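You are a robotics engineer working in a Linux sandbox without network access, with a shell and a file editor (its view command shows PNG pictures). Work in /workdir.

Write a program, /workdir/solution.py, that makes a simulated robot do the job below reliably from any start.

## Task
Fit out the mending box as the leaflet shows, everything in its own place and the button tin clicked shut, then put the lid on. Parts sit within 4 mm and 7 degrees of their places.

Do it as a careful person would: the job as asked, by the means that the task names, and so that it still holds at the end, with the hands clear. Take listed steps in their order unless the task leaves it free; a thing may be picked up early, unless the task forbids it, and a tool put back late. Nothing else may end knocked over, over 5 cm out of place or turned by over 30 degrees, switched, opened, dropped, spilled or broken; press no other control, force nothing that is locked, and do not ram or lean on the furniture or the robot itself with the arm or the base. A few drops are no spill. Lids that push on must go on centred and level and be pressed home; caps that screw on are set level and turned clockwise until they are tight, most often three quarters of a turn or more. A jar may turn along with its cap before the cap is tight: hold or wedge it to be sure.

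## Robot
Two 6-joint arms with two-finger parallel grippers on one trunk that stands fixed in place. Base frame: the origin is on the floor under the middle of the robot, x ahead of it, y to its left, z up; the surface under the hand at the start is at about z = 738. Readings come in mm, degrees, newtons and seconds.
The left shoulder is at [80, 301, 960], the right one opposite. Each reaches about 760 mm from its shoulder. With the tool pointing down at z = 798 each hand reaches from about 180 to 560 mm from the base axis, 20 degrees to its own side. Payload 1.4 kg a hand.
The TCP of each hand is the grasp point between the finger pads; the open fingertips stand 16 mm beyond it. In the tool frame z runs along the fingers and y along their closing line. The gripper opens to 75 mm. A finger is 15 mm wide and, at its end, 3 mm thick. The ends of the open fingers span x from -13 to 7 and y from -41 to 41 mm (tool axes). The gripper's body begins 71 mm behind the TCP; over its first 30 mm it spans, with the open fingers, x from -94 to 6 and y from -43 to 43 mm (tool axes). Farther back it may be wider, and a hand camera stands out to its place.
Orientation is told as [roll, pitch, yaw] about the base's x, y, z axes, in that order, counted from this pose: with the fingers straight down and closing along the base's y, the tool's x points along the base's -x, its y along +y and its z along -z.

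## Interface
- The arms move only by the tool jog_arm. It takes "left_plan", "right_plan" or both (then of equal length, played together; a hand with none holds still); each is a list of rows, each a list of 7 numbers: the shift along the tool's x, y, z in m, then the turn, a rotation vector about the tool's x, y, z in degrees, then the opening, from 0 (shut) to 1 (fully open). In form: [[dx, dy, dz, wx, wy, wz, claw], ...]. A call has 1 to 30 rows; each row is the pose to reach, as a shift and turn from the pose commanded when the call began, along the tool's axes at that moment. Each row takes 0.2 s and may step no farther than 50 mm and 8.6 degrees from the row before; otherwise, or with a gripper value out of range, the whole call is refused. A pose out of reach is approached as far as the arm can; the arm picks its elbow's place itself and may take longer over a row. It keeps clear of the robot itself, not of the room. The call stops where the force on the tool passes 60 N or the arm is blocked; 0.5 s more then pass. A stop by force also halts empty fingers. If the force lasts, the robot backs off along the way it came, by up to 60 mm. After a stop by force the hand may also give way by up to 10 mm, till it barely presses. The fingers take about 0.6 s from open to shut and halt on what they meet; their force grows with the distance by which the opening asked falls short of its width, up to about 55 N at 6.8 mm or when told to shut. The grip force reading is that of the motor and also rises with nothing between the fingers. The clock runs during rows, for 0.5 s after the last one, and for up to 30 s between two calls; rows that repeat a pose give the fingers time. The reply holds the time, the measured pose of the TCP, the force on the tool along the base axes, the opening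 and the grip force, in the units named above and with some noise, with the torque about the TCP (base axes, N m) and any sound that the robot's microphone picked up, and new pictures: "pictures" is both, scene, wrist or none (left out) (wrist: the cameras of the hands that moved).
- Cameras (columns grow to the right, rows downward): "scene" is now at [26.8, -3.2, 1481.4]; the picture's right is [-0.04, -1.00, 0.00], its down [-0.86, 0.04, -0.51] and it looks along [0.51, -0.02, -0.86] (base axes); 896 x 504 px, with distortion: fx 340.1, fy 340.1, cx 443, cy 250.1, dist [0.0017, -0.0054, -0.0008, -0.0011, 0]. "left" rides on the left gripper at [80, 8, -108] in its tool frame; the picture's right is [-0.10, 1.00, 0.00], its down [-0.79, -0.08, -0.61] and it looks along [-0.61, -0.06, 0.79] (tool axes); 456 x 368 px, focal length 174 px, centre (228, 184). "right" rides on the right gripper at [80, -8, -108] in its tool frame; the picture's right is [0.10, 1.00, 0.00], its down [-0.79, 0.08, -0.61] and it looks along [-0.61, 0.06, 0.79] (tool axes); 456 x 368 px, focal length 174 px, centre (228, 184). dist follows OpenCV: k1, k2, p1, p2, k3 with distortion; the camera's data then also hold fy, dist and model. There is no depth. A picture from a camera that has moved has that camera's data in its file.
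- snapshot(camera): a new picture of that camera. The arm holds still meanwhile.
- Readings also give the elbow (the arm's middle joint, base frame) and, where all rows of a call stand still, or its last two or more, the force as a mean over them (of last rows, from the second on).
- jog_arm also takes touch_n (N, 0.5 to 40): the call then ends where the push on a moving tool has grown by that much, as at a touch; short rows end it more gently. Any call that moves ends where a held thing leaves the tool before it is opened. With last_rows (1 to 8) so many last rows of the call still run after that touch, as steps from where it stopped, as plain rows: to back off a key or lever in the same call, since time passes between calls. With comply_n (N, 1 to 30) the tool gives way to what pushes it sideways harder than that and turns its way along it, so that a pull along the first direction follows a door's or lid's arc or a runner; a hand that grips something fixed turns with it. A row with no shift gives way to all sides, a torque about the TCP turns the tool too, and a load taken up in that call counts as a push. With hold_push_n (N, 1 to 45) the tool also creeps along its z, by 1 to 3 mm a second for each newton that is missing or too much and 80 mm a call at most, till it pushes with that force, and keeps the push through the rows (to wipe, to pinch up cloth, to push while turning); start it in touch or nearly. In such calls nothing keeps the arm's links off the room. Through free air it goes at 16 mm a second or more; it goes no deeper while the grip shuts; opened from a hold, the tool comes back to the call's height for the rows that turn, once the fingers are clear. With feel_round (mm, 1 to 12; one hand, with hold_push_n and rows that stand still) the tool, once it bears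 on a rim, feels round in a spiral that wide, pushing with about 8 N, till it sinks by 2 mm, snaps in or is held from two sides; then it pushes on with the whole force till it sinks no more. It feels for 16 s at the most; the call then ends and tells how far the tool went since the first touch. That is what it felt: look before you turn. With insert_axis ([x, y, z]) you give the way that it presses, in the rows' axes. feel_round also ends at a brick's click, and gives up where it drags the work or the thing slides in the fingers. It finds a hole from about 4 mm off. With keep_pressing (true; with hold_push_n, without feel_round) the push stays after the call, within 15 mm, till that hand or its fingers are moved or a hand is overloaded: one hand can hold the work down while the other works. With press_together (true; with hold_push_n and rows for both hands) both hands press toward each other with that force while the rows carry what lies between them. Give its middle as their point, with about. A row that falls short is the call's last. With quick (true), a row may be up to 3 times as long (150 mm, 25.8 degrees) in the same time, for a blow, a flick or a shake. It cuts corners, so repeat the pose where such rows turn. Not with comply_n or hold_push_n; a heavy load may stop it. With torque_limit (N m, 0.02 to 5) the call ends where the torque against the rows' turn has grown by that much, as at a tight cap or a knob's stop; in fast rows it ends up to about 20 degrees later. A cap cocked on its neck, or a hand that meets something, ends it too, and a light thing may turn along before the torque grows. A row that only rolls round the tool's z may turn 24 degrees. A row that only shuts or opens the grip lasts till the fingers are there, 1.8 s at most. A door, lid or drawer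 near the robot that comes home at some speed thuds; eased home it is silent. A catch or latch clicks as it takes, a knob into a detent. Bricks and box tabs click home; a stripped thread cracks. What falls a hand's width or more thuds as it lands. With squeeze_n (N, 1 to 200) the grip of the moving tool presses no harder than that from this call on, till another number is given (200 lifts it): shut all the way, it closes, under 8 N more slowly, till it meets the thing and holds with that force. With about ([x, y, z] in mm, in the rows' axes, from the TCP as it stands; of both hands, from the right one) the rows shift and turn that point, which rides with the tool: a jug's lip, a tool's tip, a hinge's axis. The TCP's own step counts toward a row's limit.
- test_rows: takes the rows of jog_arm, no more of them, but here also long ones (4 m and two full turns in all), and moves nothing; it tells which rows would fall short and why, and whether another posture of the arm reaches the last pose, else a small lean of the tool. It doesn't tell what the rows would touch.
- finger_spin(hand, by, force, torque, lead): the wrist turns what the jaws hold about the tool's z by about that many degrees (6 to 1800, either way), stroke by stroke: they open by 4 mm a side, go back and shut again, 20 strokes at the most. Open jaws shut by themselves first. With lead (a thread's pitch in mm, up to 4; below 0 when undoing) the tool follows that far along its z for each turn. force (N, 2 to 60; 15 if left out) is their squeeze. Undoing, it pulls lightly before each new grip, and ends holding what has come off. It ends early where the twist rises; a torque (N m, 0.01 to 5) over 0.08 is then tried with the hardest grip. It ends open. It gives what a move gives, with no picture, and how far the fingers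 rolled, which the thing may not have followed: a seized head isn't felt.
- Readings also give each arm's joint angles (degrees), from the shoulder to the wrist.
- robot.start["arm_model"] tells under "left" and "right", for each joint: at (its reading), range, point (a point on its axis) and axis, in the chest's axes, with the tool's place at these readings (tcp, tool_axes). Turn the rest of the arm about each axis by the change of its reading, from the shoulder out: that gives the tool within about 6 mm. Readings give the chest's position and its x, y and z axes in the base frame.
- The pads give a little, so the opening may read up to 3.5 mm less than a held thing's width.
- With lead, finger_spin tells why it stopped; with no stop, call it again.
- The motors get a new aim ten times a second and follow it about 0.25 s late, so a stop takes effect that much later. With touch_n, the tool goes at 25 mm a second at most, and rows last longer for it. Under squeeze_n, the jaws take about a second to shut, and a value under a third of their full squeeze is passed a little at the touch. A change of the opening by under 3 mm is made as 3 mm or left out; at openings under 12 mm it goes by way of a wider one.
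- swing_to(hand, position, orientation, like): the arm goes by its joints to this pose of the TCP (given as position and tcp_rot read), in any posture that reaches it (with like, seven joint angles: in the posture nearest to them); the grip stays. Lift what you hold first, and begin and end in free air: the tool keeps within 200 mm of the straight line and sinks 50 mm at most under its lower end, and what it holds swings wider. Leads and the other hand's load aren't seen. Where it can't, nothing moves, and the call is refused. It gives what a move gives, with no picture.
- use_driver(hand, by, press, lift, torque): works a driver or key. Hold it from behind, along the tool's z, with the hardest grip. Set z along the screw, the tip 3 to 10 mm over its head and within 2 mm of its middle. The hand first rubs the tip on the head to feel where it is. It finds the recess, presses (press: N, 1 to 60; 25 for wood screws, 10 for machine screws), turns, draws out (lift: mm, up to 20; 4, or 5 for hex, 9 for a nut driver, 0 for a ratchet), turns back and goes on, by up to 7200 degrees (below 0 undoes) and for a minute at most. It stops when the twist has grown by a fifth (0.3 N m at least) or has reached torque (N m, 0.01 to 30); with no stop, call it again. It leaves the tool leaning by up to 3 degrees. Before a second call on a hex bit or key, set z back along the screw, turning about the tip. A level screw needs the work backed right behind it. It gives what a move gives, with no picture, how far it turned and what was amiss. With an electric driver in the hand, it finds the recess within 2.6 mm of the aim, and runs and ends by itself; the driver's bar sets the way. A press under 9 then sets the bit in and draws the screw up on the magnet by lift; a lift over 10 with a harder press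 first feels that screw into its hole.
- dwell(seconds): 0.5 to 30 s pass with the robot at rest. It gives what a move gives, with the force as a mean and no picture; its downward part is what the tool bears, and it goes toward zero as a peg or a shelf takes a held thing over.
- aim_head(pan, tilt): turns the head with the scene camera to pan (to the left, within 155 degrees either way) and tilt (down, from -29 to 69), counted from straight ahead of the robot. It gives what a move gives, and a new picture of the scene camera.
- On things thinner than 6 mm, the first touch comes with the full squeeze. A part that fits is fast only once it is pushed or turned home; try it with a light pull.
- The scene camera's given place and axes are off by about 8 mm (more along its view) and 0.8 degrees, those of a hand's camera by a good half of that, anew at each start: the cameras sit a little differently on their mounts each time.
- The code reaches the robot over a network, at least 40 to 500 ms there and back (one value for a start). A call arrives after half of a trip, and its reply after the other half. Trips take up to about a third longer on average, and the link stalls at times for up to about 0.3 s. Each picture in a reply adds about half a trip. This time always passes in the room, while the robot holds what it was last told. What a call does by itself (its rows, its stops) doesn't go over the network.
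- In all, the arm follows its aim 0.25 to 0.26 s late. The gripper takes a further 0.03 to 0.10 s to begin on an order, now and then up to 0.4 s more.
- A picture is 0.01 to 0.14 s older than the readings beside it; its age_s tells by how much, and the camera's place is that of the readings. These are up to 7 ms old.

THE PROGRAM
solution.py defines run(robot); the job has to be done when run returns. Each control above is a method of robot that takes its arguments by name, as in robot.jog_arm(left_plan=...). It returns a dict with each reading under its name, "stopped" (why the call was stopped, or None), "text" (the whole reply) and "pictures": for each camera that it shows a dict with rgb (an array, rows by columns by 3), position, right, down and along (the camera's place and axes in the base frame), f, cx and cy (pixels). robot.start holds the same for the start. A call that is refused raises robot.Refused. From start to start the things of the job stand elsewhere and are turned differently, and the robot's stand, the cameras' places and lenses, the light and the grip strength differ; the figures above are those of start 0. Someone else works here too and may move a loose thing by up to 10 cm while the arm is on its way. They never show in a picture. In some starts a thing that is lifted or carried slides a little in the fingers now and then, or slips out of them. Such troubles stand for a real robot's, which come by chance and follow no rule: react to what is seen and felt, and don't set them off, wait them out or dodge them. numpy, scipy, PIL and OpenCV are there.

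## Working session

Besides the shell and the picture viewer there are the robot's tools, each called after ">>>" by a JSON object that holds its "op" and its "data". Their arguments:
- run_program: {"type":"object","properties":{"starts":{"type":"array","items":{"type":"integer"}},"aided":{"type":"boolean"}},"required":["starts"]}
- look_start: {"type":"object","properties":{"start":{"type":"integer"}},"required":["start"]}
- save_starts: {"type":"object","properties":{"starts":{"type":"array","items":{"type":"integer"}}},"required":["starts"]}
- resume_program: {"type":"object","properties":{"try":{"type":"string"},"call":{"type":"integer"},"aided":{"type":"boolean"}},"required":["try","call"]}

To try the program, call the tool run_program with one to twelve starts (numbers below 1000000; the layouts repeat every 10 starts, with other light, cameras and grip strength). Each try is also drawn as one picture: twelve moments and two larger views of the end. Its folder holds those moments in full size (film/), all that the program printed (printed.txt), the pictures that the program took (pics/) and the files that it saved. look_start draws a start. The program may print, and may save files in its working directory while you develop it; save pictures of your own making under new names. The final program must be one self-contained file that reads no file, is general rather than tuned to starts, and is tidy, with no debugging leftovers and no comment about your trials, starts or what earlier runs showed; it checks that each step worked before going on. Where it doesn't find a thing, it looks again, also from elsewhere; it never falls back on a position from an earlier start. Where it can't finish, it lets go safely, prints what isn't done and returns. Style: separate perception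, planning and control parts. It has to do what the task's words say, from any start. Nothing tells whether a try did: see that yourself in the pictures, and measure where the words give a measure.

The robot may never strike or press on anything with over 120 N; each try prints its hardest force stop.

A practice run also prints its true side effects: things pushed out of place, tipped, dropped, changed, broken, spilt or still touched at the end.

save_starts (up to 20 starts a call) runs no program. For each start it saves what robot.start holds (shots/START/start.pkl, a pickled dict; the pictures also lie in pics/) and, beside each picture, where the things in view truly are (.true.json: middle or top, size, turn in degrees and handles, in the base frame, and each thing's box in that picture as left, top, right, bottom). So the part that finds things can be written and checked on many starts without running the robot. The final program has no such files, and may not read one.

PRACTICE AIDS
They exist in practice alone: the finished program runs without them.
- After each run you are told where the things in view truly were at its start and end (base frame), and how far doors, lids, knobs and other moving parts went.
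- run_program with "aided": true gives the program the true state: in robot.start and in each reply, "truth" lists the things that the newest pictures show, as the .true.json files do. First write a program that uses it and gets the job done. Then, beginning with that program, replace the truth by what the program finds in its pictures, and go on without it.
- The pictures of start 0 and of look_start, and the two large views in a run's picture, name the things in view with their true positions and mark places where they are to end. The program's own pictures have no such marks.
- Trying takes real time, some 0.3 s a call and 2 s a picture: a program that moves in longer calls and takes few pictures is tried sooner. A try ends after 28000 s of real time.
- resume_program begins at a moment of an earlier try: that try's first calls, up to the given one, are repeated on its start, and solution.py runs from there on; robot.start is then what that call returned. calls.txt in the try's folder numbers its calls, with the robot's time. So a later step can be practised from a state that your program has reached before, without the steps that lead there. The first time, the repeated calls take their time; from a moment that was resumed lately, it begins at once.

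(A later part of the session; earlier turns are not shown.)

```bash
cd /workdir && cat src/a_geometry.py src/b_models.py
```

```text
"""Fits out the mending box as its leaflet shows and puts the lid on.

The file has five parts: geometry, models of the things, perception, planning and control.
Lengths are in mm and angles in degrees; poses are 4 x 4 matrices in the base frame.
"""
import copy
import functools
import itertools

import cv2
import numpy as np
from scipy import ndimage
from scipy.spatial import ConvexHull
from scipy.spatial.transform import Rotation

# ======================================================================================
# Geometry
# ======================================================================================

UP = np.array([0.0, 0.0, 1.0])
SIDES = ("left", "right")


def unit(v):
    v = np.asarray(v, float)
    return v / np.maximum(np.linalg.norm(v, axis=-1, keepdims=True), 1e-12)


def length(v):
    return float(np.linalg.norm(v))


def pose(shift=(0, 0, 0), turn=(0, 0, 0)):
    """The pose with this origin, turned by this rotation vector."""
    T = np.eye(4)
    T[:3, :3] = cv2.Rodrigues(np.radians(np.asarray(turn, float)))[0]
    T[:3, 3] = shift
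    return T


def spin(angle):
    return pose(turn=(0, 0, angle))


def inverse(T):
    out = np.eye(4)
    out[:3, :3] = T[:3, :3].T
    out[:3, 3] = -T[:3, 3] @ T[:3, :3]
    return out


def carry(T, points):
    return np.asarray(points, float) @ T[:3, :3].T + T[:3, 3]


def carry_all(poses, points):
    """The points as carried by each of an array of poses."""
    return points @ poses[:, :3, :3].transpose(0, 2, 1) + poses[:, None, :3, 3]


def moved(T, shift=(0, 0, 0), turn=(0, 0, 0), about=None):
    """T turned about a point (its own origin by default) and shifted, along the outer axes."""
    about = T[:3, 3] if about is None else np.asarray(about, float)
    M = pose(turn=turn)
    M[:3, 3] = about - M[:3, :3] @ about + shift
    return M @ T


def raised(T, height):
    return moved(T, UP * height)


def difference(A, B):
    """The shift and turn, along the outer axes, that take pose B to pose A."""
    turn = Rotation.from_matrix(A[:3, :3] @ B[:3, :3].T).as_rotvec(degrees=True)
    return np.r_[A[:3, 3] - B[:3, 3], turn]


def between(A, B, share):
    step = difference(B, A) * share
    return moved(A, step[:3], step[3:])


def heading(v):
    return float(np.degrees(np.arctan2(v[1], v[0])))


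def angle_between(a, b):
    return float(np.degrees(np.arccos(np.clip(unit(a) @ unit(b), -1, 1))))


def ring(count):
    angles = np.arange(count) * 2 * np.pi / count
    return np.c_[np.cos(angles), np.sin(angles), np.zeros(count)]


class Hull:
    """A convex solid given by its corners."""

    def __init__(self, corners, paint):
        self.corners, self.paint = np.asarray(corners, float), paint
        self.middle = (self.corners.min(0) + self.corners.max(0)) / 2
        self.reach = np.linalg.norm(self.corners - self.middle, axis=1).max()
        hull = ConvexHull(self.corners)
        planes = hull.equations[np.unique(hull.equations.round(4), axis=0, return_index=True)[1]]
        self.normals, self.offsets = planes[:, :3], planes[:, 3]
        creases = {tuple(sorted(np.delete(face, k))) for i, face in enumerate(hull.simplices) for k in range(3)
                   if hull.equations[i, :3] @ hull.equations[hull.neighbors[i, k], :3] < 0.999}
        points, tangents = [], []
        for a, b in self.corners[sorted(creases)]:
            count = int(np.clip(length(b - a) / 4.7, 1, 24))
            points.append(a + np.outer((np.arange(count) + 0.5) / count, b - a))
            tangents.append(np.tile(unit(b - a), (count, 1)))
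        self.points, self.tangents = np.vstack(points), np.vstack(tangents)

    def edges(self, eye):
        return self.points, self.tangents

    def hit(self, eye, rays):
        """Distance along each ray to the surface (inf for a miss) and the normal there."""
        slope = self.normals @ rays.T
        t = -(self.normals @ eye + self.offsets)[:, None] / np.where(slope == 0, 1e-12, slope)
        entries = np.where(slope < 0, t, -np.inf)
        entry = entries.max(0)
        inside = (entry > 0) & (entry < np.where(slope >= 0, t, np.inf).min(0))
        return np.where(inside, entry, np.inf), self.normals[entries.argmax(0)]

    def distance(self, points):
        return (points @ self.normals.T + self.offsets).max(-1)


def block(xs, ys, zs, paint):
    return Hull(list(itertools.product(xs, ys, zs)), paint)


class Round:
    """An upright cylinder or cone, with a bore if wanted."""

    def __init__(self, zs, radii, paint, bore=0.0, at=(0, 0)):
        self.zs, self.radii = np.asarray(zs, float), np.broadcast_to(radii, 2).astype(float)
        self.paint, self.bore, self.foot = paint, bore, np.array([*at, 0.0])
        self.flare = np.diff(self.radii)[0] / np.diff(self.zs)[0]
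        self.middle = self.foot + UP * self.zs.mean()
        self.reach = np.hypot(self.radii.max(), np.diff(self.zs)[0] / 2)
        circles = list(zip(self.zs, self.radii)) + [(z, bore) for z in self.zs if bore]
        spokes = [ring(int(np.clip(r * 1.57, 8, 28))) for _, r in circles]
        self.points = np.vstack([self.foot + UP * z + r * s for (z, r), s in zip(circles, spokes)])
        self.corners, self.tangents = self.points, np.cross(UP, np.vstack(spokes))

    def radius(self, z):
        return self.radii[0] + self.flare * (z - self.zs[0])

    def edges(self, eye):
        """Its circles and the two lines of its outline as seen from the eye."""
        eye = eye - self.foot
        grazing = self.radius(eye[2]) / max(np.hypot(*eye[:2]), 1e-6)
        if abs(grazing) >= 1:
            return self.points, self.tangents
        count = int(np.clip(np.diff(self.zs)[0] / 3.7, 1, 10))
        z = self.zs[0] + np.diff(self.zs)[0] * (np.arange(count) + 0.5) / count
        points, tangents = [self.points], [self.tangents]
        for angle in np.arctan2(eye[1], eye[0]) + np.array([-1, 1]) * np.arccos(grazing):
            spoke = np.array([np.cos(angle), np.sin(angle), 0])
            points.append(self.foot + np.outer(z, UP) + np.outer(self.radius(z), spoke))
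            tangents.append(np.tile(unit(UP + self.flare * spoke), (count, 1)))
        return np.vstack(points), np.vstack(tangents)

    def hit(self, eye, rays):
        eye = eye - self.foot
        dx, dy, dz = rays.T
        a, b, c = dx * dx + dy * dy, eye[0] * dx + eye[1] * dy, eye[0] ** 2 + eye[1] ** 2
        r0, grow = self.radius(eye[2]), self.flare * dz
        with np.errstate(invalid="ignore", divide="ignore"):
            qa, qb = a - grow * grow, b - r0 * grow
            walls = [(-qb - np.sqrt(qb * qb - qa * (c - r0 * r0))) / qa]
            if self.bore:
                walls.append((-b + np.sqrt(b * b - a * (c - self.bore ** 2))) / a)
            end = int(eye[2] > self.zs.mean())
            t = (self.zs[end] - eye[2]) / dz
            square = (a * t + 2 * b) * t + c
            hits = [np.where((t > 0) & (square <= self.radii[end] ** 2) & (square >= self.bore ** 2), t, np.inf)]
            for t in walls:
                z = eye[2] + t * dz
                hits.append(np.where((t > 0) & (z >= self.zs[0]) & (z <= self.zs[1]), t, np.inf))
        face, t = np.argmin(hits, 0), np.min(hits, 0)
        out = unit((eye + np.minimum(t, 1e5)[:, None] * rays) * [1, 1, 0])
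        normal = np.where(face[:, None] == 2, -out, (out - self.flare * UP) / np.hypot(1, self.flare))
        normal[face == 0] = UP * (2 * end - 1)
        return t, normal

    def distance(self, points):
        points = points - self.foot
        r, z = np.hypot(points[..., 0], points[..., 1]), points[..., 2]
        side = (r - self.radius(np.clip(z, *self.zs))) / np.hypot(1, self.flare)
        if self.bore:
            side = np.maximum(side, self.bore - r)
        return np.maximum(side, np.maximum(self.zs[0] - z, z - self.zs[1]))


class Body:
    """Solids that move as one: they are given at nominal size, and scale sizes them."""

    def __init__(self, name, solids, T=None, scale=1.0, paint=None):
        self.name, self.solids, self.T, self.scale, self.paint = name, solids, T, scale, paint or solids[0].paint
        self.corners = np.vstack([s.corners for s in solids])
        self.middle = (self.corners.min(0) + self.corners.max(0)) / 2
        self.reach = np.linalg.norm(self.corners - self.middle, axis=1).max() + 0.5
        self.bounds = np.array([(s.corners.min(0), s.corners.max(0)) for s in solids])

    def at(self, T):
        other = copy.copy(self)
        other.T = T
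        return other

    @property
    def centre(self):
        return self.outward(self.middle)

    @property
    def foot(self):
        return self.outward(self.corners)[:, 2].min()

    def samples(self):
        """Some points spread through the body."""
        return self.outward(self.middle + 0.7 * (self.corners[::max(len(self.corners) // 25, 1)] - self.middle))

    def outward(self, points):
        return carry(self.T, np.asarray(points, float) * self.scale)

    def inward(self, points):
        return (points - self.T[:3, 3]) @ self.T[:3, :3] / self.scale

    def edges(self, eye):
        eye = self.inward(eye)
        points, tangents = zip(*(s.edges(eye) for s in self.solids))
        return np.vstack(points), np.vstack(tangents)

    def distance(self, points, limit):
        """Distance from each point to the body, or the limit if that is less."""
        out, corners = np.full(len(points), limit / self.scale), self.outward(self.corners)
        near = within(points, corners.min(0) - limit, corners.max(0) + limit)
        if len(near):
            local = np.asfortranarray(self.inward(points[near]))
            for solid, (low, high) in zip(self.solids, self.bounds):
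                some = within(local, low - limit, high + limit)
                if len(some):
                    out[near[some]] = np.minimum(out[near[some]], solid.distance(local[some]))
        return out * self.scale


def within(points, low, high):
    """Indices of the points between two corners."""
    some = np.flatnonzero((points[:, 0] > low[0]) & (points[:, 0] < high[0]) & (points[:, 2] < high[2]))
    y = points[some, 1]
    return some[(y > low[1]) & (y < high[1]) & (points[some, 2] > low[2])]


def rays_toward(thing, eye, rays):
    """Indices of the rays that pass through the thing's bounding sphere."""
    to = thing.middle - eye
    square = to @ to - thing.reach ** 2
    return np.flatnonzero(rays @ to > np.sqrt(square)) if square > 0 else np.arange(len(rays))


def shade(paint, normals, rays):
    """The colour of a surface under light from above; metal is bright where it mirrors what is above."""
    if paint in METALS:
        light = np.clip(0.6 + rays[:, 2] - 2 * (rays * normals).sum(1) * normals[:, 2], 0.33, 1)
    else:
        light = 0.52 + 0.48 * np.maximum(normals[:, 2], -0.4)
    return np.maximum(light[:, None] * np.add(PAINT[paint], 18) - 18, 6)


def trace(bodies, eye, rays):
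    """What each ray from the eye meets: its distance, its expected colour and the body's index."""
    depth, owner = np.full(len(rays), np.inf), np.full(len(rays), -1)
    colour = np.tile(np.float32(PAINT["table"]), (len(rays), 1))
    for index, body in enumerate(bodies):
        local_eye, local_rays = body.inward(eye), rays @ body.T[:3, :3]
        towards = rays_toward(body, local_eye, local_rays)
        local_rays = local_rays[towards]
        for solid in body.solids if len(towards) else ():
            some = rays_toward(solid, local_eye, local_rays)
            if len(some):
                t, normal = solid.hit(local_eye, local_rays[some])
                first = t * body.scale < depth[towards[some]]
                which = towards[some[first]]
                depth[which], owner[which] = t[first] * body.scale, index
                colour[which] = shade(solid.paint, normal[first] @ body.T[:3, :3].T, rays[which])
    return depth, colour, owner


def unhidden(points, eye, bodies, slack):
    """Which of the points lie no more than the slack behind the bodies, as seen from the eye."""
    return trace(bodies, eye, unit(points - eye))[0] > np.linalg.norm(points - eye, axis=1) - slack


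def clearance(points, bodies, limit):
    """Distance from each of an array of points to the nearest of the bodies, or the limit if that is less."""
    flat = np.asfortranarray(points.reshape(-1, 3))
    low, high, nearest = flat.min(0) - limit, flat.max(0) + limit, np.full(len(flat), float(limit))
    for body in bodies:
        if length(np.clip(body.centre, low, high) - body.centre) < body.reach * body.scale:
            nearest = np.minimum(nearest, body.distance(flat, limit))
    return nearest.reshape(points.shape[:-1])


# ======================================================================================
# Models of the robot and of the things, the things at nominal size
# ======================================================================================

PAINT = {
    "table": (109, 124, 106), "tray": (70, 74, 78), "lining": (160, 146, 120), "walnut": (130, 84, 48),
    "beech": (195, 155, 100), "ply": (215, 188, 138), "oak": (130, 94, 58), "hole": (34, 22, 12), "hand": (55, 54, 52),
    "white": (200, 195, 185), "yellow": (205, 165, 35), "red": (160, 38, 34), "green": (42, 106, 48), "blue": (44, 76, 155),
    "black": (38, 38, 36), "purple": (104, 58, 135), "cap": (240, 236, 224), "gold": (185, 145, 55), "silver": (210, 208, 205),
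    "grey": (125, 123, 120), "crimson": (168, 50, 52), "orange": (222, 98, 44), "pink": (222, 132, 165), "tin": (50, 105, 145),
    "buttons": (135, 125, 100), "paper": (215, 210, 203), "basket": (185, 180, 160),
}
METALS = ("gold", "silver")

# The six joints that move, each counted about its own axis.
SHOULDERS = {"left": np.array([60.0, 300.0, 960.0]), "right": np.array([60.0, -300.0, 960.0])}
OUTWARD = {"left": 1, "right": -1}
JOINT_OFFSETS = ((0, 0, 0), (20, 0, 0), (0, 0, 264), (-60, 0, 245), (0, 0, 73.9), (0, 0, 0))
JOINT_AXES = np.eye(3)[[2, 1, 1, 1, 0, 2]]
JOINT_LIMITS = np.array([[-120, -80, 19, -86, -84, -116], [120, 116, 168, 86, 84, 116]])
WRIST_TO_TCP = np.array([44.0, 0.0, 166.4])
FULL_OPENING = 75.0


def joint_frames(side, joints):
    """The frame of each joint and, last, that of the tool."""
    frames = [pose(SHOULDERS[side])]
    for offset, axis, angle in zip(JOINT_OFFSETS, JOINT_AXES, joints):
        frames.append(frames[-1] @ pose(offset, axis * angle))
    return frames[1:] + [frames[-1] @ pose(WRIST_TO_TCP)]


def joints_for(side, tools):
    """Joint angles for a tool pose or an array of them; out of reach the elbow comes out straight."""
    x, z = tools[..., :3, 0], tools[..., :3, 2]
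    wrist = tools[..., :3, 3] - tools[..., :3, :3] @ WRIST_TO_TCP - SHOULDERS[side]
    out = unit(wrist * [1, 1, 0])
    pitch = np.arctan2((z * out).sum(-1), z[..., 2]) % (2 * np.pi)
    far, high = (wrist * out).sum(-1) - 20 - 73.9 * np.sin(pitch), wrist[..., 2] - 73.9 * np.cos(pitch)
    upper, fore = 264.0, np.hypot(60, 245)
    bend = np.arccos(np.clip((far ** 2 + high ** 2 - upper ** 2 - fore ** 2) / (2 * upper * fore), -1, 1))
    shoulder = np.arctan2(far, high) - np.arctan2(fore * np.sin(bend), upper + fore * np.cos(bend))
    elbow = bend + np.arctan2(60, 245)
    level = out * np.cos(pitch)[..., None] - UP * np.sin(pitch)[..., None]
    return np.degrees(np.stack([np.arctan2(out[..., 1], out[..., 0]), shoulder, elbow, pitch - shoulder - elbow,
                                np.arcsin(np.clip((z * np.cross(out, UP)).sum(-1), -1, 1)),
                                np.arctan2((np.cross(level, x) * z).sum(-1), (level * x).sum(-1))], -1))


# Sections through a finger, from its tip: z, the x of its back and its thickness. Its front is straight.
FINGER = ((15, -4.3, 2.3), (3, -15.5, 4.1), (-14, -25.8, 7.5), (-42, -49.7, 19.4), (-54, -92, 24.3), (-65, -92, 25.2))
FINGER_FRONT = 6.5


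def finger_solids(opening):
    return [Hull([(x, sign * (opening / 2 + y), z) for z, back, thick in pair for x in (back, FINGER_FRONT)
                  for y in (0, thick)], "hand") for sign in (-1, 1) for pair in zip(FINGER, FINGER[1:])]


def palm_solids(opening):
    half = max(opening / 2 + 26, 44)
    return [block((-94, 6), (-half, half), (-74, -62), "hand"), block((-94, 0), (-44, 44), (-100, -74), "hand"),
            Round((-170, -100), 30, "hand", at=(-44, 0))]


@functools.lru_cache(maxsize=None)
def hand_body(opening):
    return Body("hand", finger_solids(opening) + palm_solids(opening))


CAMERA = block((75, 99), (-20, 20), (-130, -106), "hand")


@functools.lru_cache(maxsize=None)
def hand_points(opening):
    """Points all over a hand and its camera, the closest together at the fingertips."""
    heights, backs, thicknesses = np.transpose(FINGER[::-1])
    points = []
    for z, count in ((15, 3), (9, 4), (3, 4), (-5, 5), (-14, 5), (-23, 5), (-32, 5), (-42, 5), (-54, 7)):
        xs = np.linspace(np.interp(z, heights, backs), FINGER_FRONT, count)
        section = [(x, np.interp(z, heights, thicknesses)) for x in xs] + [(x, 0) for x in xs[[0, -1]] if z < 0]
        points += [(x, sign * (opening / 2 + y), z) for x, y in section for sign in (-1, 1)]
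    plate, palm, wrist = palm_solids(opening)
    points += itertools.product(np.linspace(-94, 6, 5), np.linspace(-1, 1, 5) * plate.corners[:, 1].max(), [-62])
    return np.vstack([points, palm.corners, wrist.corners[::7], CAMERA.corners])


LIMBS = [Body("limb", [Round((-30, size + 30), radius, "hand")]) for size, radius in ((264, 45), (252, 42), (74, 38))]
LIMBS.append(Body("limb", [CAMERA, block((0, 75), (-15, 15), (-135, -95), "hand")]))


def limb_bodies(side, tool):
    """The upper arm, forearm, wrist and camera for a pose of the tool."""
    frames = joint_frames(side, joints_for(side, tool))
    return [limb.at(T) for limb, T in zip(LIMBS, (frames[1], frames[2] @ pose(turn=(0, -13.8, 0)), frames[3], tool))]


# The box's frame: x to the right as the leaflet draws it, y to the back, z up from the table.
FLOOR, SHOULDER, LIP = 10.0, 45.7, 52.4
SPINDLES = dict(zip(("white", "yellow", "red", "green", "blue", "black"), ((x, 53) for x in (-111, -69, -21, 21, 69, 111))))
SOCKETS = {"green": (-20, -3), "purple": (20, -3)}
PEGS = {"gold": (-110, -3), "silver": (-70, -3)}
TIN_RING, CUSHION_RING, MUSHROOM_SOCKET, TAPE_FRAME = (0, -52), (-90, -52), (90, -11), (90, -58)
LONG_SLOT, SHORT_SLOTS = 20, (-45, 45)
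TRAY_FLOOR, LEAFLET_WIDTH = 6.0, 450.0
ROUND = 48


def frame_solids(inner, outer, zs, paint, at=(0, 0)):
    """Four walls round a rectangle, given by its inner and outer half sizes."""
    x, y = at
    return [wall for s in (-1, 1) for wall in (
        block((x + s * inner[0], x + s * outer[0]), (y - outer[1], y + outer[1]), zs, paint),
        block((x - outer[0], x + outer[0]), (y + s * inner[1], y + s * outer[1]), zs, paint))]


def box_solids():
    solids = [block((-135, 135), (-85, 85), (0, FLOOR), "lining")]
    solids += frame_solids((135, 85), (145, 95), (0, SHOULDER), "walnut")
    solids += frame_solids((135, 85), (137.8, 87.6), (SHOULDER, LIP), "walnut")
    solids += frame_solids((26.3, 10.6), (30.3, 14.6), (FLOOR, 21.5), "beech", TAPE_FRAME)
    for end, rib in itertools.product((-1, 1), (np.array([3.9, 6.2]), np.array([-3.9, -6.2]))):
        solids.append(block((end * 135, end * 129.3), LONG_SLOT + rib, (FLOOR, 51.6), "walnut"))
        solids += [block(x + rib, (end * 85, end * 79.3), (FLOOR, 51.6), "walnut") for x in SHORT_SLOTS]
    for colour, at in SPINDLES.items():
        solids += [Round((FLOOR, FLOOR + 0.3), 10.6, colour, at=at), Round((FLOOR, 42.8), 3, "beech", at=at)]
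    for colour, at in zip(("gold", "grey"), PEGS.values()):
        solids += [Round((FLOOR, FLOOR + 0.3), 11.8, colour, at=at), Round((FLOOR, 56), 5.4, "beech", at=at)]
    solids += [Round((FLOOR, 27), 11.8, colour, 8.9, at) for colour, at in SOCKETS.items()]
    return solids + [Round((FLOOR, 29.5), 12.9, "beech", 10.7, MUSHROOM_SOCKET),
                     Round((FLOOR, 18), 26.9, "beech", 23.4, TIN_RING), Round((FLOOR, 18), 29.2, "beech", 25.8, CUSHION_RING)]


def lid_solids():
    return (frame_solids((128.8, 78), (145, 95), (37, 40.2), "walnut") + frame_solids((140, 90), (145, 95), (0, 37), "walnut")
            + [block((-128.8, 128.8), (-10.4, 10.4), (37, 40.2), "walnut"), block((-35, 35), (-6.7, 6.7), (40.2, 64), "beech")])


def divider_solids(half, notches, notched, whole):
    """A divider that is notched between two heights and whole between two others."""
    ends = np.reshape([-half, *(x + side for x in notches for side in (-3, 3)), half], (-1, 2))
    return [block((-half, half), (-2.1, 2.1), whole, "ply")] + [block(xs, (-2.1, 2.1), notched, "ply") for xs in ends]


def tray_solids(half):
    inner = np.subtract(half, 3)
    return [block(*np.outer(inner, (-1, 1)), (0, TRAY_FLOOR), "tray")] + frame_solids(inner, half, (0, 11.5), "tray")


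def notions_tray_solids():
    stands = [Round((TRAY_FLOOR, 17.4), radius, "oak", radius - 2.4, (-36.6, y)) for y, radius in ((97.5, 12.2), (30, 13.2), (-37.4, 12.2))]
    return tray_solids((159, 139)) + stands + [Round((TRAY_FLOOR, 34.5), 5.5, "beech", at=(-113, y)) for y in (30, -104.7)]


def basket_solids(outline):
    out = unit(outline - outline.mean(0))
    return [Hull(np.vstack([outline - 12 * out, outline + 6 * out + UP * 120]), "basket")]


def leaflet_solids():
    sheet = [(x + thick, y, z) for x, z in ((0, 0), (0.355, 0.615)) for y in (-0.5, 0.5) for thick in (0, 0.01)]
    return [Hull(np.multiply(sheet, LEAFLET_WIDTH), "paper")]


def lathe(profile, paint):
    return [Round((low[0], high[0]), (low[1], high[1]), paint) for low, high in zip(profile, profile[1:])]


def dome(z, radius, height, paint):
    return lathe([(z + height * np.sin(a), radius * np.cos(a)) for a in np.radians((-35, -12, 12, 35, 58, 80))], paint)


class Thing(Body):
    """A body that stands on the table.

    rests are the tilts about its x at which it stays put, the usual one first. It looks the same in
    so many turns about its z, and upside down if it is reversible.
    """

    def __init__(self, name, solids, scale=1.0, paint=None, rests=(0,), turns=1, reversible=False):
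        super().__init__(name, solids, None, scale, paint)
        self.rests, self.turns, self.reversible = [pose(turn=(tilt, 0, 0)) for tilt in rests], turns, reversible
        flips = [moved(np.eye(4), turn=(angle, 0, 0), about=self.middle * scale) for angle in (0, 180)[:1 + reversible]]
        self.symmetries = np.array([flip @ spin(360 * k / turns) for flip in flips for k in range(turns)])
        self.grain = float(np.clip(np.ptp(self.corners, axis=0).min() / 10, self.reach / 55, 10).clip(1.3))
        self.certainty = 0.0

    def standing(self, T, place):
        """The pose, turned like T, in which it stands on a place."""
        body = self.at(T)
        return moved(T, np.subtract(place, [*body.centre[:2], body.foot]))

    def likest(self, T, other):
        """Of the poses that look like T, the one turned most like another."""
        poses = T @ self.symmetries
        return poses[np.einsum("nij,ij->n", poses[:, :3, :3], other[:3, :3]).argmax()]

    def gap(self, T, other):
        """How far its middle is shifted, and how far it is turned, between two poses."""
        turn = difference(self.likest(T, other), other)[3:]
        turn = np.cross(turn, other[:3, 2]) if self.turns == ROUND else turn
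        return length(self.at(T).centre - self.at(other).centre), length(turn)

    def ways_to_rest(self, step):
        """Its different resting orientations, at most so many degrees apart."""
        ways = []
        for rest, angle in itertools.product(self.rests, np.linspace(0, 360, 4 * int(np.ceil(90 / step)), endpoint=False)):
            T = spin(angle) @ rest
            if not ways or np.einsum("nij,mij->nm", (T @ self.symmetries)[:, :3, :3], np.array(ways)[:, :3, :3]).max() < 1 + 2 * np.cos(np.radians(step / 2)):
                ways.append(T)
        return ways


class Part(Thing):
    """A thing that belongs in the box.

    seat is its pose in the box and mouth the height above that at which it enters its holder.
    Each pinch is a point to grip it at, the direction in which the fingers close and its width there.
    notch is the x of a notch that makes its ends differ; a lid is pushed on.
    """

    def __init__(self, name, solids, scale, seat, mouth, pinches, squeeze=22, notch=None, lid=False, **looks):
        super().__init__(name, solids, scale, **looks)
        self.notch, self.lid, self.last_seen = notch, lid, None
        self.seat, self.mouth, self.squeeze = moved(seat, seat[:3, 3] * (scale - 1)), mouth * scale, squeeze
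        self.pinches = [(np.multiply(point, scale), np.array(closing, float), width * scale) for point, closing, width in pinches]
        self.seated, self.failures = False, 0

    def forget(self):
        self.last_seen = self.last_seen if self.T is None else self.centre
        self.T, self.certainty, self.seated = None, 0.0, False


def round_part(name, solids, scale, place, mouth, heights, width, level=FLOOR, **more):
    pinches = [((0, 0, height), (0, 1, 0), width) for height in heights]
    return Part(name, solids, scale, pose((*place, level)), mouth, pinches, turns=ROUND, **more)


def divider(name, solids, scale, seat, offsets, **more):
    pinches = [((x, 0, 30), (0, 1, 0), 4) for x in offsets]
    return Part(name, solids, scale, seat, LIP - FLOOR, pinches, squeeze=35, **more)


def reel(colour, scale):
    solids = [Round((2.5, 49.5), 12.4, colour), Round((0, 2.5), 13, "beech", 3.3), Round((49.5, 52), 13, "beech", 3.3),
              Round((0.3, 51.7), 3.3, "hole")]
    return round_part(colour + " reel", solids, scale, SPINDLES[colour], 35, (43, 34, 26), 26, rests=(0, 90), reversible=True)


def needle_case(colour, scale):
    solids = [Round((0, 45.6), 7.6, colour)] + lathe([(45.6, 8.2), (59.2, 8.2), (63, 6.3)], "cap")
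    return round_part(colour + " needle case", solids, scale, SOCKETS[colour], 17, (50, 40, 30), 16, rests=(0, 90))


def thimble(metal, scale):
    solids = [Round((0, 2), 9.6, metal, 6.8), Round((0.3, 2), 6.8, "hole")] + lathe([(2, 9.3), (20.4, 8.2), (22, 6.9)], metal)
    return round_part(metal + " thimble", solids, scale, PEGS[metal], 20, (10, 13), 18.5, level=38, rests=(0, 94, 180), squeeze=16)


def tape_measure(scale):
    rim = carry(spin(7.5), ring(24))
    rim *= 25.5 / (np.abs(rim) ** 3.5).sum(1, keepdims=True) ** (1 / 3.5)
    solids = [Hull(np.vstack([rim - UP * 9.1, rim + UP * 9.1]), "pink"), Round((-9.3, 9.3), 11.1, "cap")]
    pinches = [((0, 11, 0), (0, 0, 1), 18), ((0, 4, 0), (1, 0, 0), 50), ((0, 0, 2), (1, 0, 0), 50)]
    return Part("tape measure", solids, scale, pose((*TAPE_FRAME, FLOOR + 25.2), (90, 0, 0)), 11.5, pinches,
                rests=(90, 0), turns=4, reversible=True, squeeze=18)


def leaflet_steps(scale):
    """The parts, step by step as the leaflet has them put in."""
    tin = [Round((0, 44.2), 22.4, "tin", 19.5), Round((1, 45.7), 19.5, "buttons")]
    cushion = dome(27.6, 26.1, 26, "crimson") + [Round((0, 18), 24.7, "oak")]
    mushroom = dome(47.5, 21.5, 16.8, "orange") + [Round((0, 40), 9, "oak")]
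    return [
        [divider("long divider", divider_solids(134.3, SHORT_SLOTS, (21, 42), (0, 21)), scale,
                 pose((0, LONG_SLOT, FLOOR)), (0, 22, 70, 100), turns=2)],
        [divider(f"short divider {k + 1}", divider_solids(84.3, [LONG_SLOT], (0, 21), (21, 42)), scale,
                 pose((x, 0, FLOOR), (0, 0, 90)), (-8, -35, 46, -60, 62), notch=LONG_SLOT)
         for k, x in enumerate(SHORT_SLOTS)],
        [reel(colour, scale) for colour in SPINDLES],
        [needle_case(colour, scale) for colour in SOCKETS] + [thimble(metal, scale) for metal in PEGS],
        [round_part("button tin", tin, scale, TIN_RING, 8, (34, 38), 44.5, rests=(0, 90), squeeze=16),
         round_part("pin cushion", cushion, scale, CUSHION_RING, 8, (27, 30), 52, rests=(0, 90), squeeze=16)],
        [round_part("tin lid", lathe([(0, 24.8), (12, 24.8)], "silver"), scale, TIN_RING, 11, (6.5, 8.5), 49.5,
                    level=FLOOR + 35, squeeze=16, lid=True)],
        [round_part("darning mushroom", mushroom, scale, MUSHROOM_SOCKET, 19.5, (47,), 42, rests=(0, 75)), tape_measure(scale)],
        [Part("box lid", lid_solids(), scale, pose((0, 0, SHOULDER)), LIP - SHOULDER,
              [((x, 0, 53), (0, 1, 0), 13) for x in (0, 12, 22)], squeeze=55, lid=True, turns=2)],
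    ]


PLATFORM = Body("platform", [block((-300, 152), (-400, 400), (840, 894), "hand"), Round((894, 1250), 25, "hand")], np.eye(4))
```

```bash
cd /workdir && cat src/c_vision.py src/c_vision2.py
```

```text
# ======================================================================================
# Perception
# ======================================================================================

class View:
    """A picture with a pinhole camera; told is the camera's pose as given, T as estimated."""

    def __init__(self, picture, camera=None, reply=None):
        self.camera, self.reply, self.hands, self.spotter, self.registered = camera, reply, [], None, False
        self.f, self.centre = picture["f"], np.array([picture["cx"], picture["cy"]]) - 0.5
        self.rgb = np.asarray(picture["rgb"], np.float32)
        if picture.get("dist") is not None:
            K = np.array([[self.f, 0, self.centre[0]], [0, self.f, self.centre[1]], [0, 0, 1]])
            real = K.copy()
            real[1, 1] = picture.get("fy", self.f)
            maps = cv2.initUndistortRectifyMap(real, np.asarray(picture["dist"], float), None, K,
                                               self.rgb.shape[1::-1], cv2.CV_32FC1)
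            self.rgb = np.clip(cv2.remap(self.rgb, *maps, cv2.INTER_CUBIC, borderMode=cv2.BORDER_REPLICATE), 0, 255)
        self.size = np.array(self.rgb.shape[1::-1])
        self.told = np.eye(4)
        self.told[:3, :3] = Rotation.from_matrix(np.c_[picture["right"], picture["down"], picture["along"]]).as_matrix()
        self.told[:3, 3] = picture["position"]
        self.T = self.told.copy()

    @property
    def eye(self):
        return self.T[:3, 3]

    def project(self, points):
        local = (points - self.eye) @ self.T[:3, :3]
        return local[..., :2] / np.maximum(local[..., 2:], 1e-3) * self.f + self.centre

    def rays(self, pixels):
        flat = (np.asarray(pixels, float) - self.centre) / self.f
        return unit(np.concatenate([flat, np.ones_like(flat[..., :1])], -1)) @ self.T[:3, :3].T

    def on_level(self, pixels, z):
        rays = self.rays(pixels)
        return self.eye + rays * ((z - self.eye[2]) / np.minimum(rays[..., 2:], -1e-3))

    def shows(self, pixels, margin=0):
        return ((pixels > margin) & (pixels < self.size - 1 - margin)).all(-1)

    def sees(self, points, bodies, slack):
        """Which of the points are in the picture and not hidden by the bodies."""
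        return self.shows(self.project(points), 5) & unhidden(points, self.eye, bodies, slack)

    def sample(self, pixels, image=None):
        """Interpolated values of the picture, or of a map of its size, at a 2-D array of pixels."""
        return cv2.remap(self.rgb if image is None else image, np.float32(pixels), None, cv2.INTER_LINEAR,
                         borderMode=cv2.BORDER_REPLICATE)


class Outline:
    """The visible edges of a body in a view, each with the colours expected across it."""

    ACROSS = np.arange(-3.25, 3.3, 0.5)

    def __init__(self, view, body, others):
        self.view, self.body = view, body
        scene = [body] + [b for b in others if b.name != body.name]
        points, tangents = body.edges(view.eye)
        world = body.outward(points)
        keep = np.flatnonzero(view.shows(view.project(world), 4))
        offset = world[keep] - view.eye
        distance = np.linalg.norm(offset, axis=1)
        keep = keep[trace(scene, view.eye, offset / distance[:, None])[0] > distance - 0.3]
        pixels = view.project(world[keep])
        along = unit(view.project(body.outward(points[keep] + 0.1 * tangents[keep])) - pixels)
        normals = along[:, ::-1] * [1, -1]
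        rays = view.rays(pixels[:, None] + self.ACROSS[:, None] * normals[:, None])
        colours = trace(scene, view.eye, rays.reshape(-1, 3))[1].reshape(-1, len(self.ACROSS), 3)
        steps = np.diff(colours, axis=1)
        clear = np.linalg.norm(steps[:, steps.shape[1] // 2], axis=1) > 22
        self.points, self.pixels, self.normals = points[keep][clear], pixels[clear], normals[clear]
        self.index = keep[clear]
        self.steps = ndimage.gaussian_filter1d(steps[clear], 1.7, axis=1, mode="constant")

    def __len__(self):
        return len(self.points)

    def match(self, span):
        """Scores how well the picture agrees with each edge at shifts up to span pixels across it."""
        self.shifts = np.arange(-2 * span, 2 * span + 1) / 2
        across = np.arange(-3.25 - span, 3.3 + span, 0.5)
        line = self.pixels[:, None] + across[:, None] * self.normals[:, None]
        along = (self.normals[:, ::-1] * [1, -1])[:, None]
        seen = np.diff(sum(self.view.sample(line + k * along) for k in (-0.8, 0, 0.8)) / 3, axis=1)
        count = self.steps.shape[1]
        window = np.exp(-0.5 * ((np.arange(count) - count // 2) / 4.0) ** 2)[:, None].astype(np.float32)
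        slides = np.lib.stride_tricks.sliding_window_view(seen, count, axis=1)
        common = np.einsum("nsck,nkc->ns", slides, self.steps * window)
        power = np.einsum("nsck,k->ns", slides * slides, window[:, 0])
        expected = (self.steps ** 2 * window).sum((1, 2))[:, None]
        self.scores = np.maximum(common, 0) / np.sqrt(expected * (power + 0.08 * expected + 40))

    def offsets(self):
        """How far each edge has moved across itself since the outline was taken."""
        return ((self.view.project(self.body.outward(self.points)) - self.pixels) * self.normals).sum(1)

    def best(self, near, spread):
        """Each edge's most likely shift, given that it lies about so near to a guess, and its score."""
        s = self.scores
        peaks = np.where((s[:, 1:-1] >= s[:, :-2]) & (s[:, 1:-1] > s[:, 2:]), s[:, 1:-1], 0)
        k = (peaks ** 3 / (1 + ((self.shifts[1:-1] - near[:, None]) / spread) ** 2)).argmax(1) + 1
        rows = np.arange(len(s))
        a, b, c = s[rows, k - 1], s[rows, k], s[rows, k + 1]
        return self.shifts[k] + np.clip(0.25 * (c - a) / np.maximum(2 * b - a - c, 1e-6), -0.5, 0.5), peaks[rows, k - 1]

    def confirmed(self):
        """How many of the edges the picture shows where the body now puts them."""
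        now = self.offsets()
        shift, score = self.best(now, 0.7)
        return np.sum((score > 0.5) & (np.abs(shift - now) < 0.9))


def agreement(outlines, doubt):
    """The share of the edges that are confirmed, reckoned as if there were so many more that are not."""
    return float(sum(outline.confirmed() for outline in outlines) / (sum(map(len, outlines)) + doubt))


def fit(arrange, count, sights, spans=(5, 2), extra=None):
    """Fits models to pictures.

    arrange(x) places cameras and bodies by count numbers that are a priori standard normal.
    sights() gives (view, body, other bodies) for all that is to be compared. extra(), if given,
    returns further residuals in units of their uncertainty. Returns x, its covariance and the outlines.
    """
    x, covariance, outlines = np.zeros(count), np.eye(count), []
    for span in spans:
        arrange(x)
        outlines = [o for o in (Outline(*sight) for sight in sights()) if len(o) >= 6]
        if not outlines:
            break

        def readings(values):
            arrange(values)
            return np.concatenate([o.offsets() for o in outlines] + [extra() if extra else []])

        for outline in outlines:
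            outline.match(span)
        base = readings(x)
        J = np.array([readings(x + 1e-3 * e) - base for e in np.eye(count)]).T / 1e-3
        ends = np.cumsum([len(o) for o in outlines])
        step = np.zeros(count)
        for spread in np.geomspace(span * 0.8, 0.45, 9):
            now = base + J @ step
            wanted, weights = np.zeros(len(base)), np.ones(len(base))
            for outline, end in zip(outlines, ends):
                rows = slice(end - len(outline), end)
                wanted[rows], score = outline.best(now[rows], spread)
                trust = np.clip((score - 0.3) / 0.5, 0, 1) ** 2 / (1 + ((wanted[rows] - now[rows]) / spread / 1.5) ** 2) ** 2
                weights[rows] = trust / (spread ** 2 * (1 + len(outline) / 150))
            covariance = np.linalg.inv(J.T @ (J * weights[:, None]) + np.eye(count))
            step = covariance @ (J.T @ (weights * (wanted - base)) - x)
        x = x + step
    arrange(x)
    return x, covariance, outlines


def search(arrange, trials, sight):
    """Of many trial values for arrange, the one whose edges fall best on those of the picture."""
    arrange(np.zeros(trials.shape[1]))
    outline = Outline(*sight)
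    view, body = outline.view, outline.body
    if len(outline) < 6:
        return np.zeros(trials.shape[1])
    some = np.linspace(0, len(outline) - 1, min(len(outline), 400)).astype(int)
    drift = []
    for e in np.eye(trials.shape[1]):
        arrange(1e-3 * e)
        drift.append((view.project(body.outward(outline.points[some])) - outline.pixels[some]) / 1e-3)
    smooth = cv2.GaussianBlur(view.rgb, (0, 0), 1.2)
    slopes = [cv2.Sobel(smooth, -1, *order, scale=1 / 8) for order in ((1, 0), (0, 1))]
    strength = np.sqrt((slopes[0] ** 2 + slopes[1] ** 2).sum(2, keepdims=True) + 60)
    expected = unit(outline.steps[some, 5:8].sum(1))
    scores = []
    for batch in np.array_split(trials, 1 + len(trials) // 1000):
        pixels = outline.pixels[some] + np.tensordot(batch, drift, 1)
        scores.append(sum(np.einsum("tnc,nc->t", view.sample(pixels, slopes[k] / strength) * view.shows(pixels)[..., None],
                                    expected * outline.normals[some, k, None]) for k in (0, 1)))
    best = trials[np.concatenate(scores).argmax()]
    arrange(best)
    return best


def grid(*ranges):
    """All combinations of steps within each (reach, step) to either side of zero."""
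    axes = [np.arange(-int(reach / step), int(reach / step) + 1) * step for reach, step in ranges]
    return np.stack(np.meshgrid(*axes, indexing="ij"), -1).reshape(-1, len(axes)).astype(float)


UNLIKE = 2.3
CELL = 4.0
MAP = np.stack(np.meshgrid(np.arange(40, 960, CELL), np.arange(-900, 1000, CELL), [0.0]), -1)[:, :, 0]


def chroma(rgb):
    """Two numbers for the hue and depth of a colour, and the logarithm of its brightness."""
    total = rgb.sum(-1, keepdims=True) + 45
    return np.concatenate([rgb @ np.float32([[0.71, 0.41], [-0.71, 0.41], [0, -0.82]]) / total, np.log(total)], -1)


def tint(rgb):
    """A colour in units of how much the look of one paint varies."""
    c = chroma(rgb)
    depth = np.linalg.norm(c[..., :2], axis=-1, keepdims=True) + 1e-6
    return np.concatenate([2.8 * c[..., :2] * np.arcsinh(depth / 0.1) / depth, 2.2 * c[..., 2:]], -1)


def unlike(gap):
    return np.minimum(np.log1p((gap * gap).sum(-1)), UNLIKE)


def unlike_paint(seen, expected):
    """How badly a tint fits an expected one; it may well be darker, for lying in a shadow."""
    gap = seen - expected
    gap[..., 2] = np.maximum(gap[..., 2], 0.6 * gap[..., 2])
    return unlike(gap)


def pixel_grid(width, height):
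    return np.stack(np.meshgrid(np.arange(width), np.arange(height)), -1)


def blurred(image, sigma):
    return cv2.GaussianBlur(np.float32(image), (0, 0), sigma)


def commonest(hues, usual):
    """The most frequent of the hues that are not far from the usual one."""
    weights = np.exp(-0.5 * ((hues - usual) ** 2).sum(1) / 0.028 ** 2)
    counts = np.histogram2d(*(hues - usual).T, 81, [(-0.1, 0.1)] * 2, weights=weights)[0]
    return usual + (np.array(np.unravel_index(blurred(counts, 3).argmax(), counts.shape)) - 40) * 0.2 / 81


def room_within(area):
    """How far each cell of an area of the map lies from its border."""
    return np.minimum(cv2.distanceTransform(np.uint8(area), cv2.DIST_L2, 5), 1e4) * CELL


def grown(area, distance):
    return room_within(~area) <= distance if distance > 0 else room_within(area) > -distance


def pieces(area, gap=0):
    """The cells of each connected piece of an area, the largest first."""
    labels, count = ndimage.label(grown(area, gap) if gap else area)
    return sorted((MAP[area & (labels == k + 1)] for k in range(count)), key=len, reverse=True)


def corners_of(cells):
    """The corners of the convex outline of some cells, anticlockwise."""
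    corners = cv2.approxPolyDP(cv2.convexHull(np.float32(cells[:, :2])), CELL, True)[:, 0]
    return np.c_[corners, np.zeros(len(corners))]


def rectangle_round(points, angle):
    """The corners of the smallest rectangle at an angle that holds the points."""
    local = carry(spin(-angle), points)
    return carry(spin(angle), list(itertools.product(*zip(local.min(0), local.max(0)))))


def covered(outlines):
    """The cells of the map that lie within any of some convex outlines."""
    cells = np.zeros(MAP.shape[:2], np.uint8)
    for corners in outlines:
        cv2.fillConvexPoly(cells, cv2.convexHull(np.int32(((corners - MAP[0, 0])[:, :2] / CELL).round())), 1)
    return cells > 0


def footprints(bodies):
    return covered(body.outward(body.corners) for body in bodies)


class Spotter:
    """Finds things in one view by their colours, where the backdrop does not explain the picture."""

    def __init__(self, view, backdrop, level, top):
        self.view, self.backdrop = view, backdrop
        shape = view.rgb.shape[:2]
        _, expected, owner = trace(backdrop, view.eye, view.rays(pixel_grid(*view.size)).reshape(-1, 3))
        grounds = np.array([body.solids[0].paint for body in backdrop] + ["table"])[owner].reshape(shape)
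        colours = chroma(blurred(view.rgb, 0.7))
        strange, light, cover = np.full(shape, UNLIKE), np.zeros(shape), np.full(shape, 1e-3)
        spots = view.on_level(pixel_grid(*view.size), level)[..., :2]
        over_top = view.sample((spots - MAP[0, 0, :2]) / CELL, np.float32(top)) > 0.5
        misfits = {paint: np.full(shape, np.inf) for paint in ("table", "tray")}
        self.clear, self.vivid = grounds != "hand", np.linalg.norm(colours[..., :2], axis=-1) > 0.2
        for paint in misfits:
            usual, samples = chroma(np.float32(PAINT[paint])), colours[(grounds == paint) & over_top][::7]
            if len(samples) < 50:
                continue
            off = (colours[..., :2] - commonest(samples[:, :2], usual[:2])) / 0.02
            bright = colours[..., 2] > np.median(samples[:, 2]) + 0.33
            misfits[paint] = (off * off).sum(-1) + 2 * bright
            bare = (grounds == paint) & (misfits[paint] < 2)
            for _ in range(2):
                weight, total = blurred(bare, 10) + 1e-4, blurred(bare * (colours[..., 2] - usual[2]), 10)
                brighter = colours[..., 2] - usual[2] - total / weight
                bare &= np.abs(brighter) < 0.3
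            light, cover = light + total, cover + weight
            gap = np.dstack([off, np.maximum(brighter, 0) / 0.14, np.minimum(brighter, 0) / 0.55])
            strange = np.minimum(strange, np.where(weight > 0.01, unlike(gap), UNLIKE))
        self.bare = self.clear & (misfits["table"] < np.minimum(misfits["tray"] + 0.5, 2))
        self.like_tray = misfits["tray"] < np.minimum(misfits["table"], 2)
        light = np.clip(blurred(light, 12) / blurred(cover, 12), -0.8, 0.4)
        self.lit = np.float32(view.rgb * np.exp(-0.8 * light)[..., None])
        built = np.where(np.isin(grounds, ("table", "tray")), UNLIKE, unlike_paint(tint(self.lit), tint(expected).reshape(*shape, 3)))
        built[np.isin(grounds, ("paper", "basket")) | (grounds == "table") & ~over_top] = 1.0
        built[~self.clear] = 0
        self.strange = np.float32(np.minimum(strange, ndimage.minimum_filter(built, 3)))

    def mapped(self, image, level):
        pixels = self.view.project(MAP + UP * level)
        return (self.view.sample(pixels, np.float32(image)) > 0.5) & self.view.shows(pixels)

    def places(self, body, level, others, area, count):
        """Where within an area of the table's map the body's colours gather most."""
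        view = self.view
        points = MAP + UP * level
        pixels = view.project(points)
        strange = self.strange.copy()
        for other in others:
            corners = view.project(other.outward(other.corners))
            if np.abs(corners).max() < 5000:
                cv2.fillConvexPoly(strange, cv2.convexHull(np.int32(corners.round())), 0)
        seen = tint(view.sample(pixels, self.lit))
        shades = tint(np.outer((1, 0.7, 0.45), PAINT[body.paint]))
        gain = view.sample(pixels, strange) - 0.4 - np.min([unlike(seen - shade) for shade in shades], 0)
        gain = np.maximum(gain, 0) * view.shows(pixels) * grown(area, 30)
        width = 0.4 * body.reach / CELL
        gain = (blurred(gain, width) - 0.8 * blurred(gain, 2.2 * width)) * area
        places, least = [], 0.1 * max(gain.max(), 0.02)
        while len(places) < count and gain.max() > least:
            places.append(points[np.unravel_index(gain.argmax(), gain.shape)])
            gain[np.linalg.norm(points - places[-1], axis=-1) < max(0.85 * body.reach, 20)] = 0
        return places


class Patch:
    """A small square of a view around a place, in which poses of a thing are compared with the picture."""

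    def __init__(self, spotter, thing, place, others, leeway):
        self.view, self.thing, self.place = view, _, _ = spotter.view, thing, place
        distance, along = length(place - view.eye), unit(place - view.eye)
        self.grain = max(thing.grain, 0.6 * distance / view.f)
        self.width, self.slide = 2 * int(thing.reach * thing.scale * 1.1 / self.grain) + 7, int(leeway / self.grain)
        right = unit(np.cross(along, view.T[:3, 1]))
        self.axes = np.array([right, np.cross(along, right)]) * self.grain
        size = self.width + 2 * self.slide
        points = place + (pixel_grid(size, size) - size // 2) @ self.axes
        pixels, rays = view.project(points), unit(points - view.eye)
        self.seen = tint(view.sample(pixels, spotter.lit))
        depth, colour, owner = (a.reshape(size, size, *a.shape[1:]) for a in trace(others + spotter.backdrop, view.eye, rays.reshape(-1, 3)))
        explained = np.where((owner >= 0) & (owner < len(others)), 0.7 * unlike_paint(self.seen, tint(colour)), UNLIKE)
        self.strange = np.minimum(view.sample(pixels, spotter.strange), ndimage.minimum_filter(explained, 3))
        self.open = (depth > distance - 0.6 * thing.reach) & view.shows(pixels)
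        self.rays = rays[self.slide:size - self.slide, self.slide:size - self.slide].reshape(-1, 3)
        self.gains = {}

    def gain(self, key, colour):
        """How much better than the backdrop this colour explains each pixel, for each slide."""
        if key not in self.gains:
            gain = np.float32((self.strange - 0.3 - unlike_paint(self.seen, tint(colour))) * self.open)
            self.gains[key] = np.lib.stride_tricks.sliding_window_view(gain, (2 * self.slide + 1,) * 2)
        return self.gains[key]

    def centred(self, T, point):
        """The pose shifted on its level until the thing's middle is seen at a point."""
        middle = self.thing.at(T).centre
        return moved(T, self.view.on_level(self.view.project(point), middle[2]) - middle) if self.slide else T

    def match(self, T):
        """Slides the thing to where it explains most; gives the area explained, the area in view and the pose."""
        T = self.centred(T, self.place)
        _, colour, owner = trace([self.thing.at(T)], self.view.eye, self.rays)
        gap, nearest = ndimage.distance_transform_edt(owner.reshape(-1, self.width) < 0, return_indices=True)
        rows, columns = np.nonzero(gap <= 3)
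        colour = colour.reshape(-1, self.width, 3)[tuple(nearest[:, rows, columns])]
        keys, firsts, groups = np.unique(np.round(np.log(colour) * 5) @ [1, 64, 4096], return_index=True, return_inverse=True)
        inside, beside, total = gap[rows, columns] == 0, gap[rows, columns] > 1, np.zeros((2 * self.slide + 1,) * 2)
        for group, (key, first) in enumerate(zip(keys, firsts)):
            gain, own, rim = self.gain(key, colour[first]), inside & (groups == group), beside & (groups == group)
            total += gain[rows[own], columns[own]].sum(0) - 0.8 * np.maximum(gain[rows[rim], columns[rim]], 0).sum(0)
        down, across = np.unravel_index(total.argmax(), total.shape)
        in_view = self.open[rows[inside] + down, columns[inside] + across].sum()
        T = self.centred(T, self.place + (np.array([across, down]) - self.slide) @ self.axes)
        return total.max() / (UNLIKE - 0.3) * self.grain ** 2, in_view * self.grain ** 2, T
```

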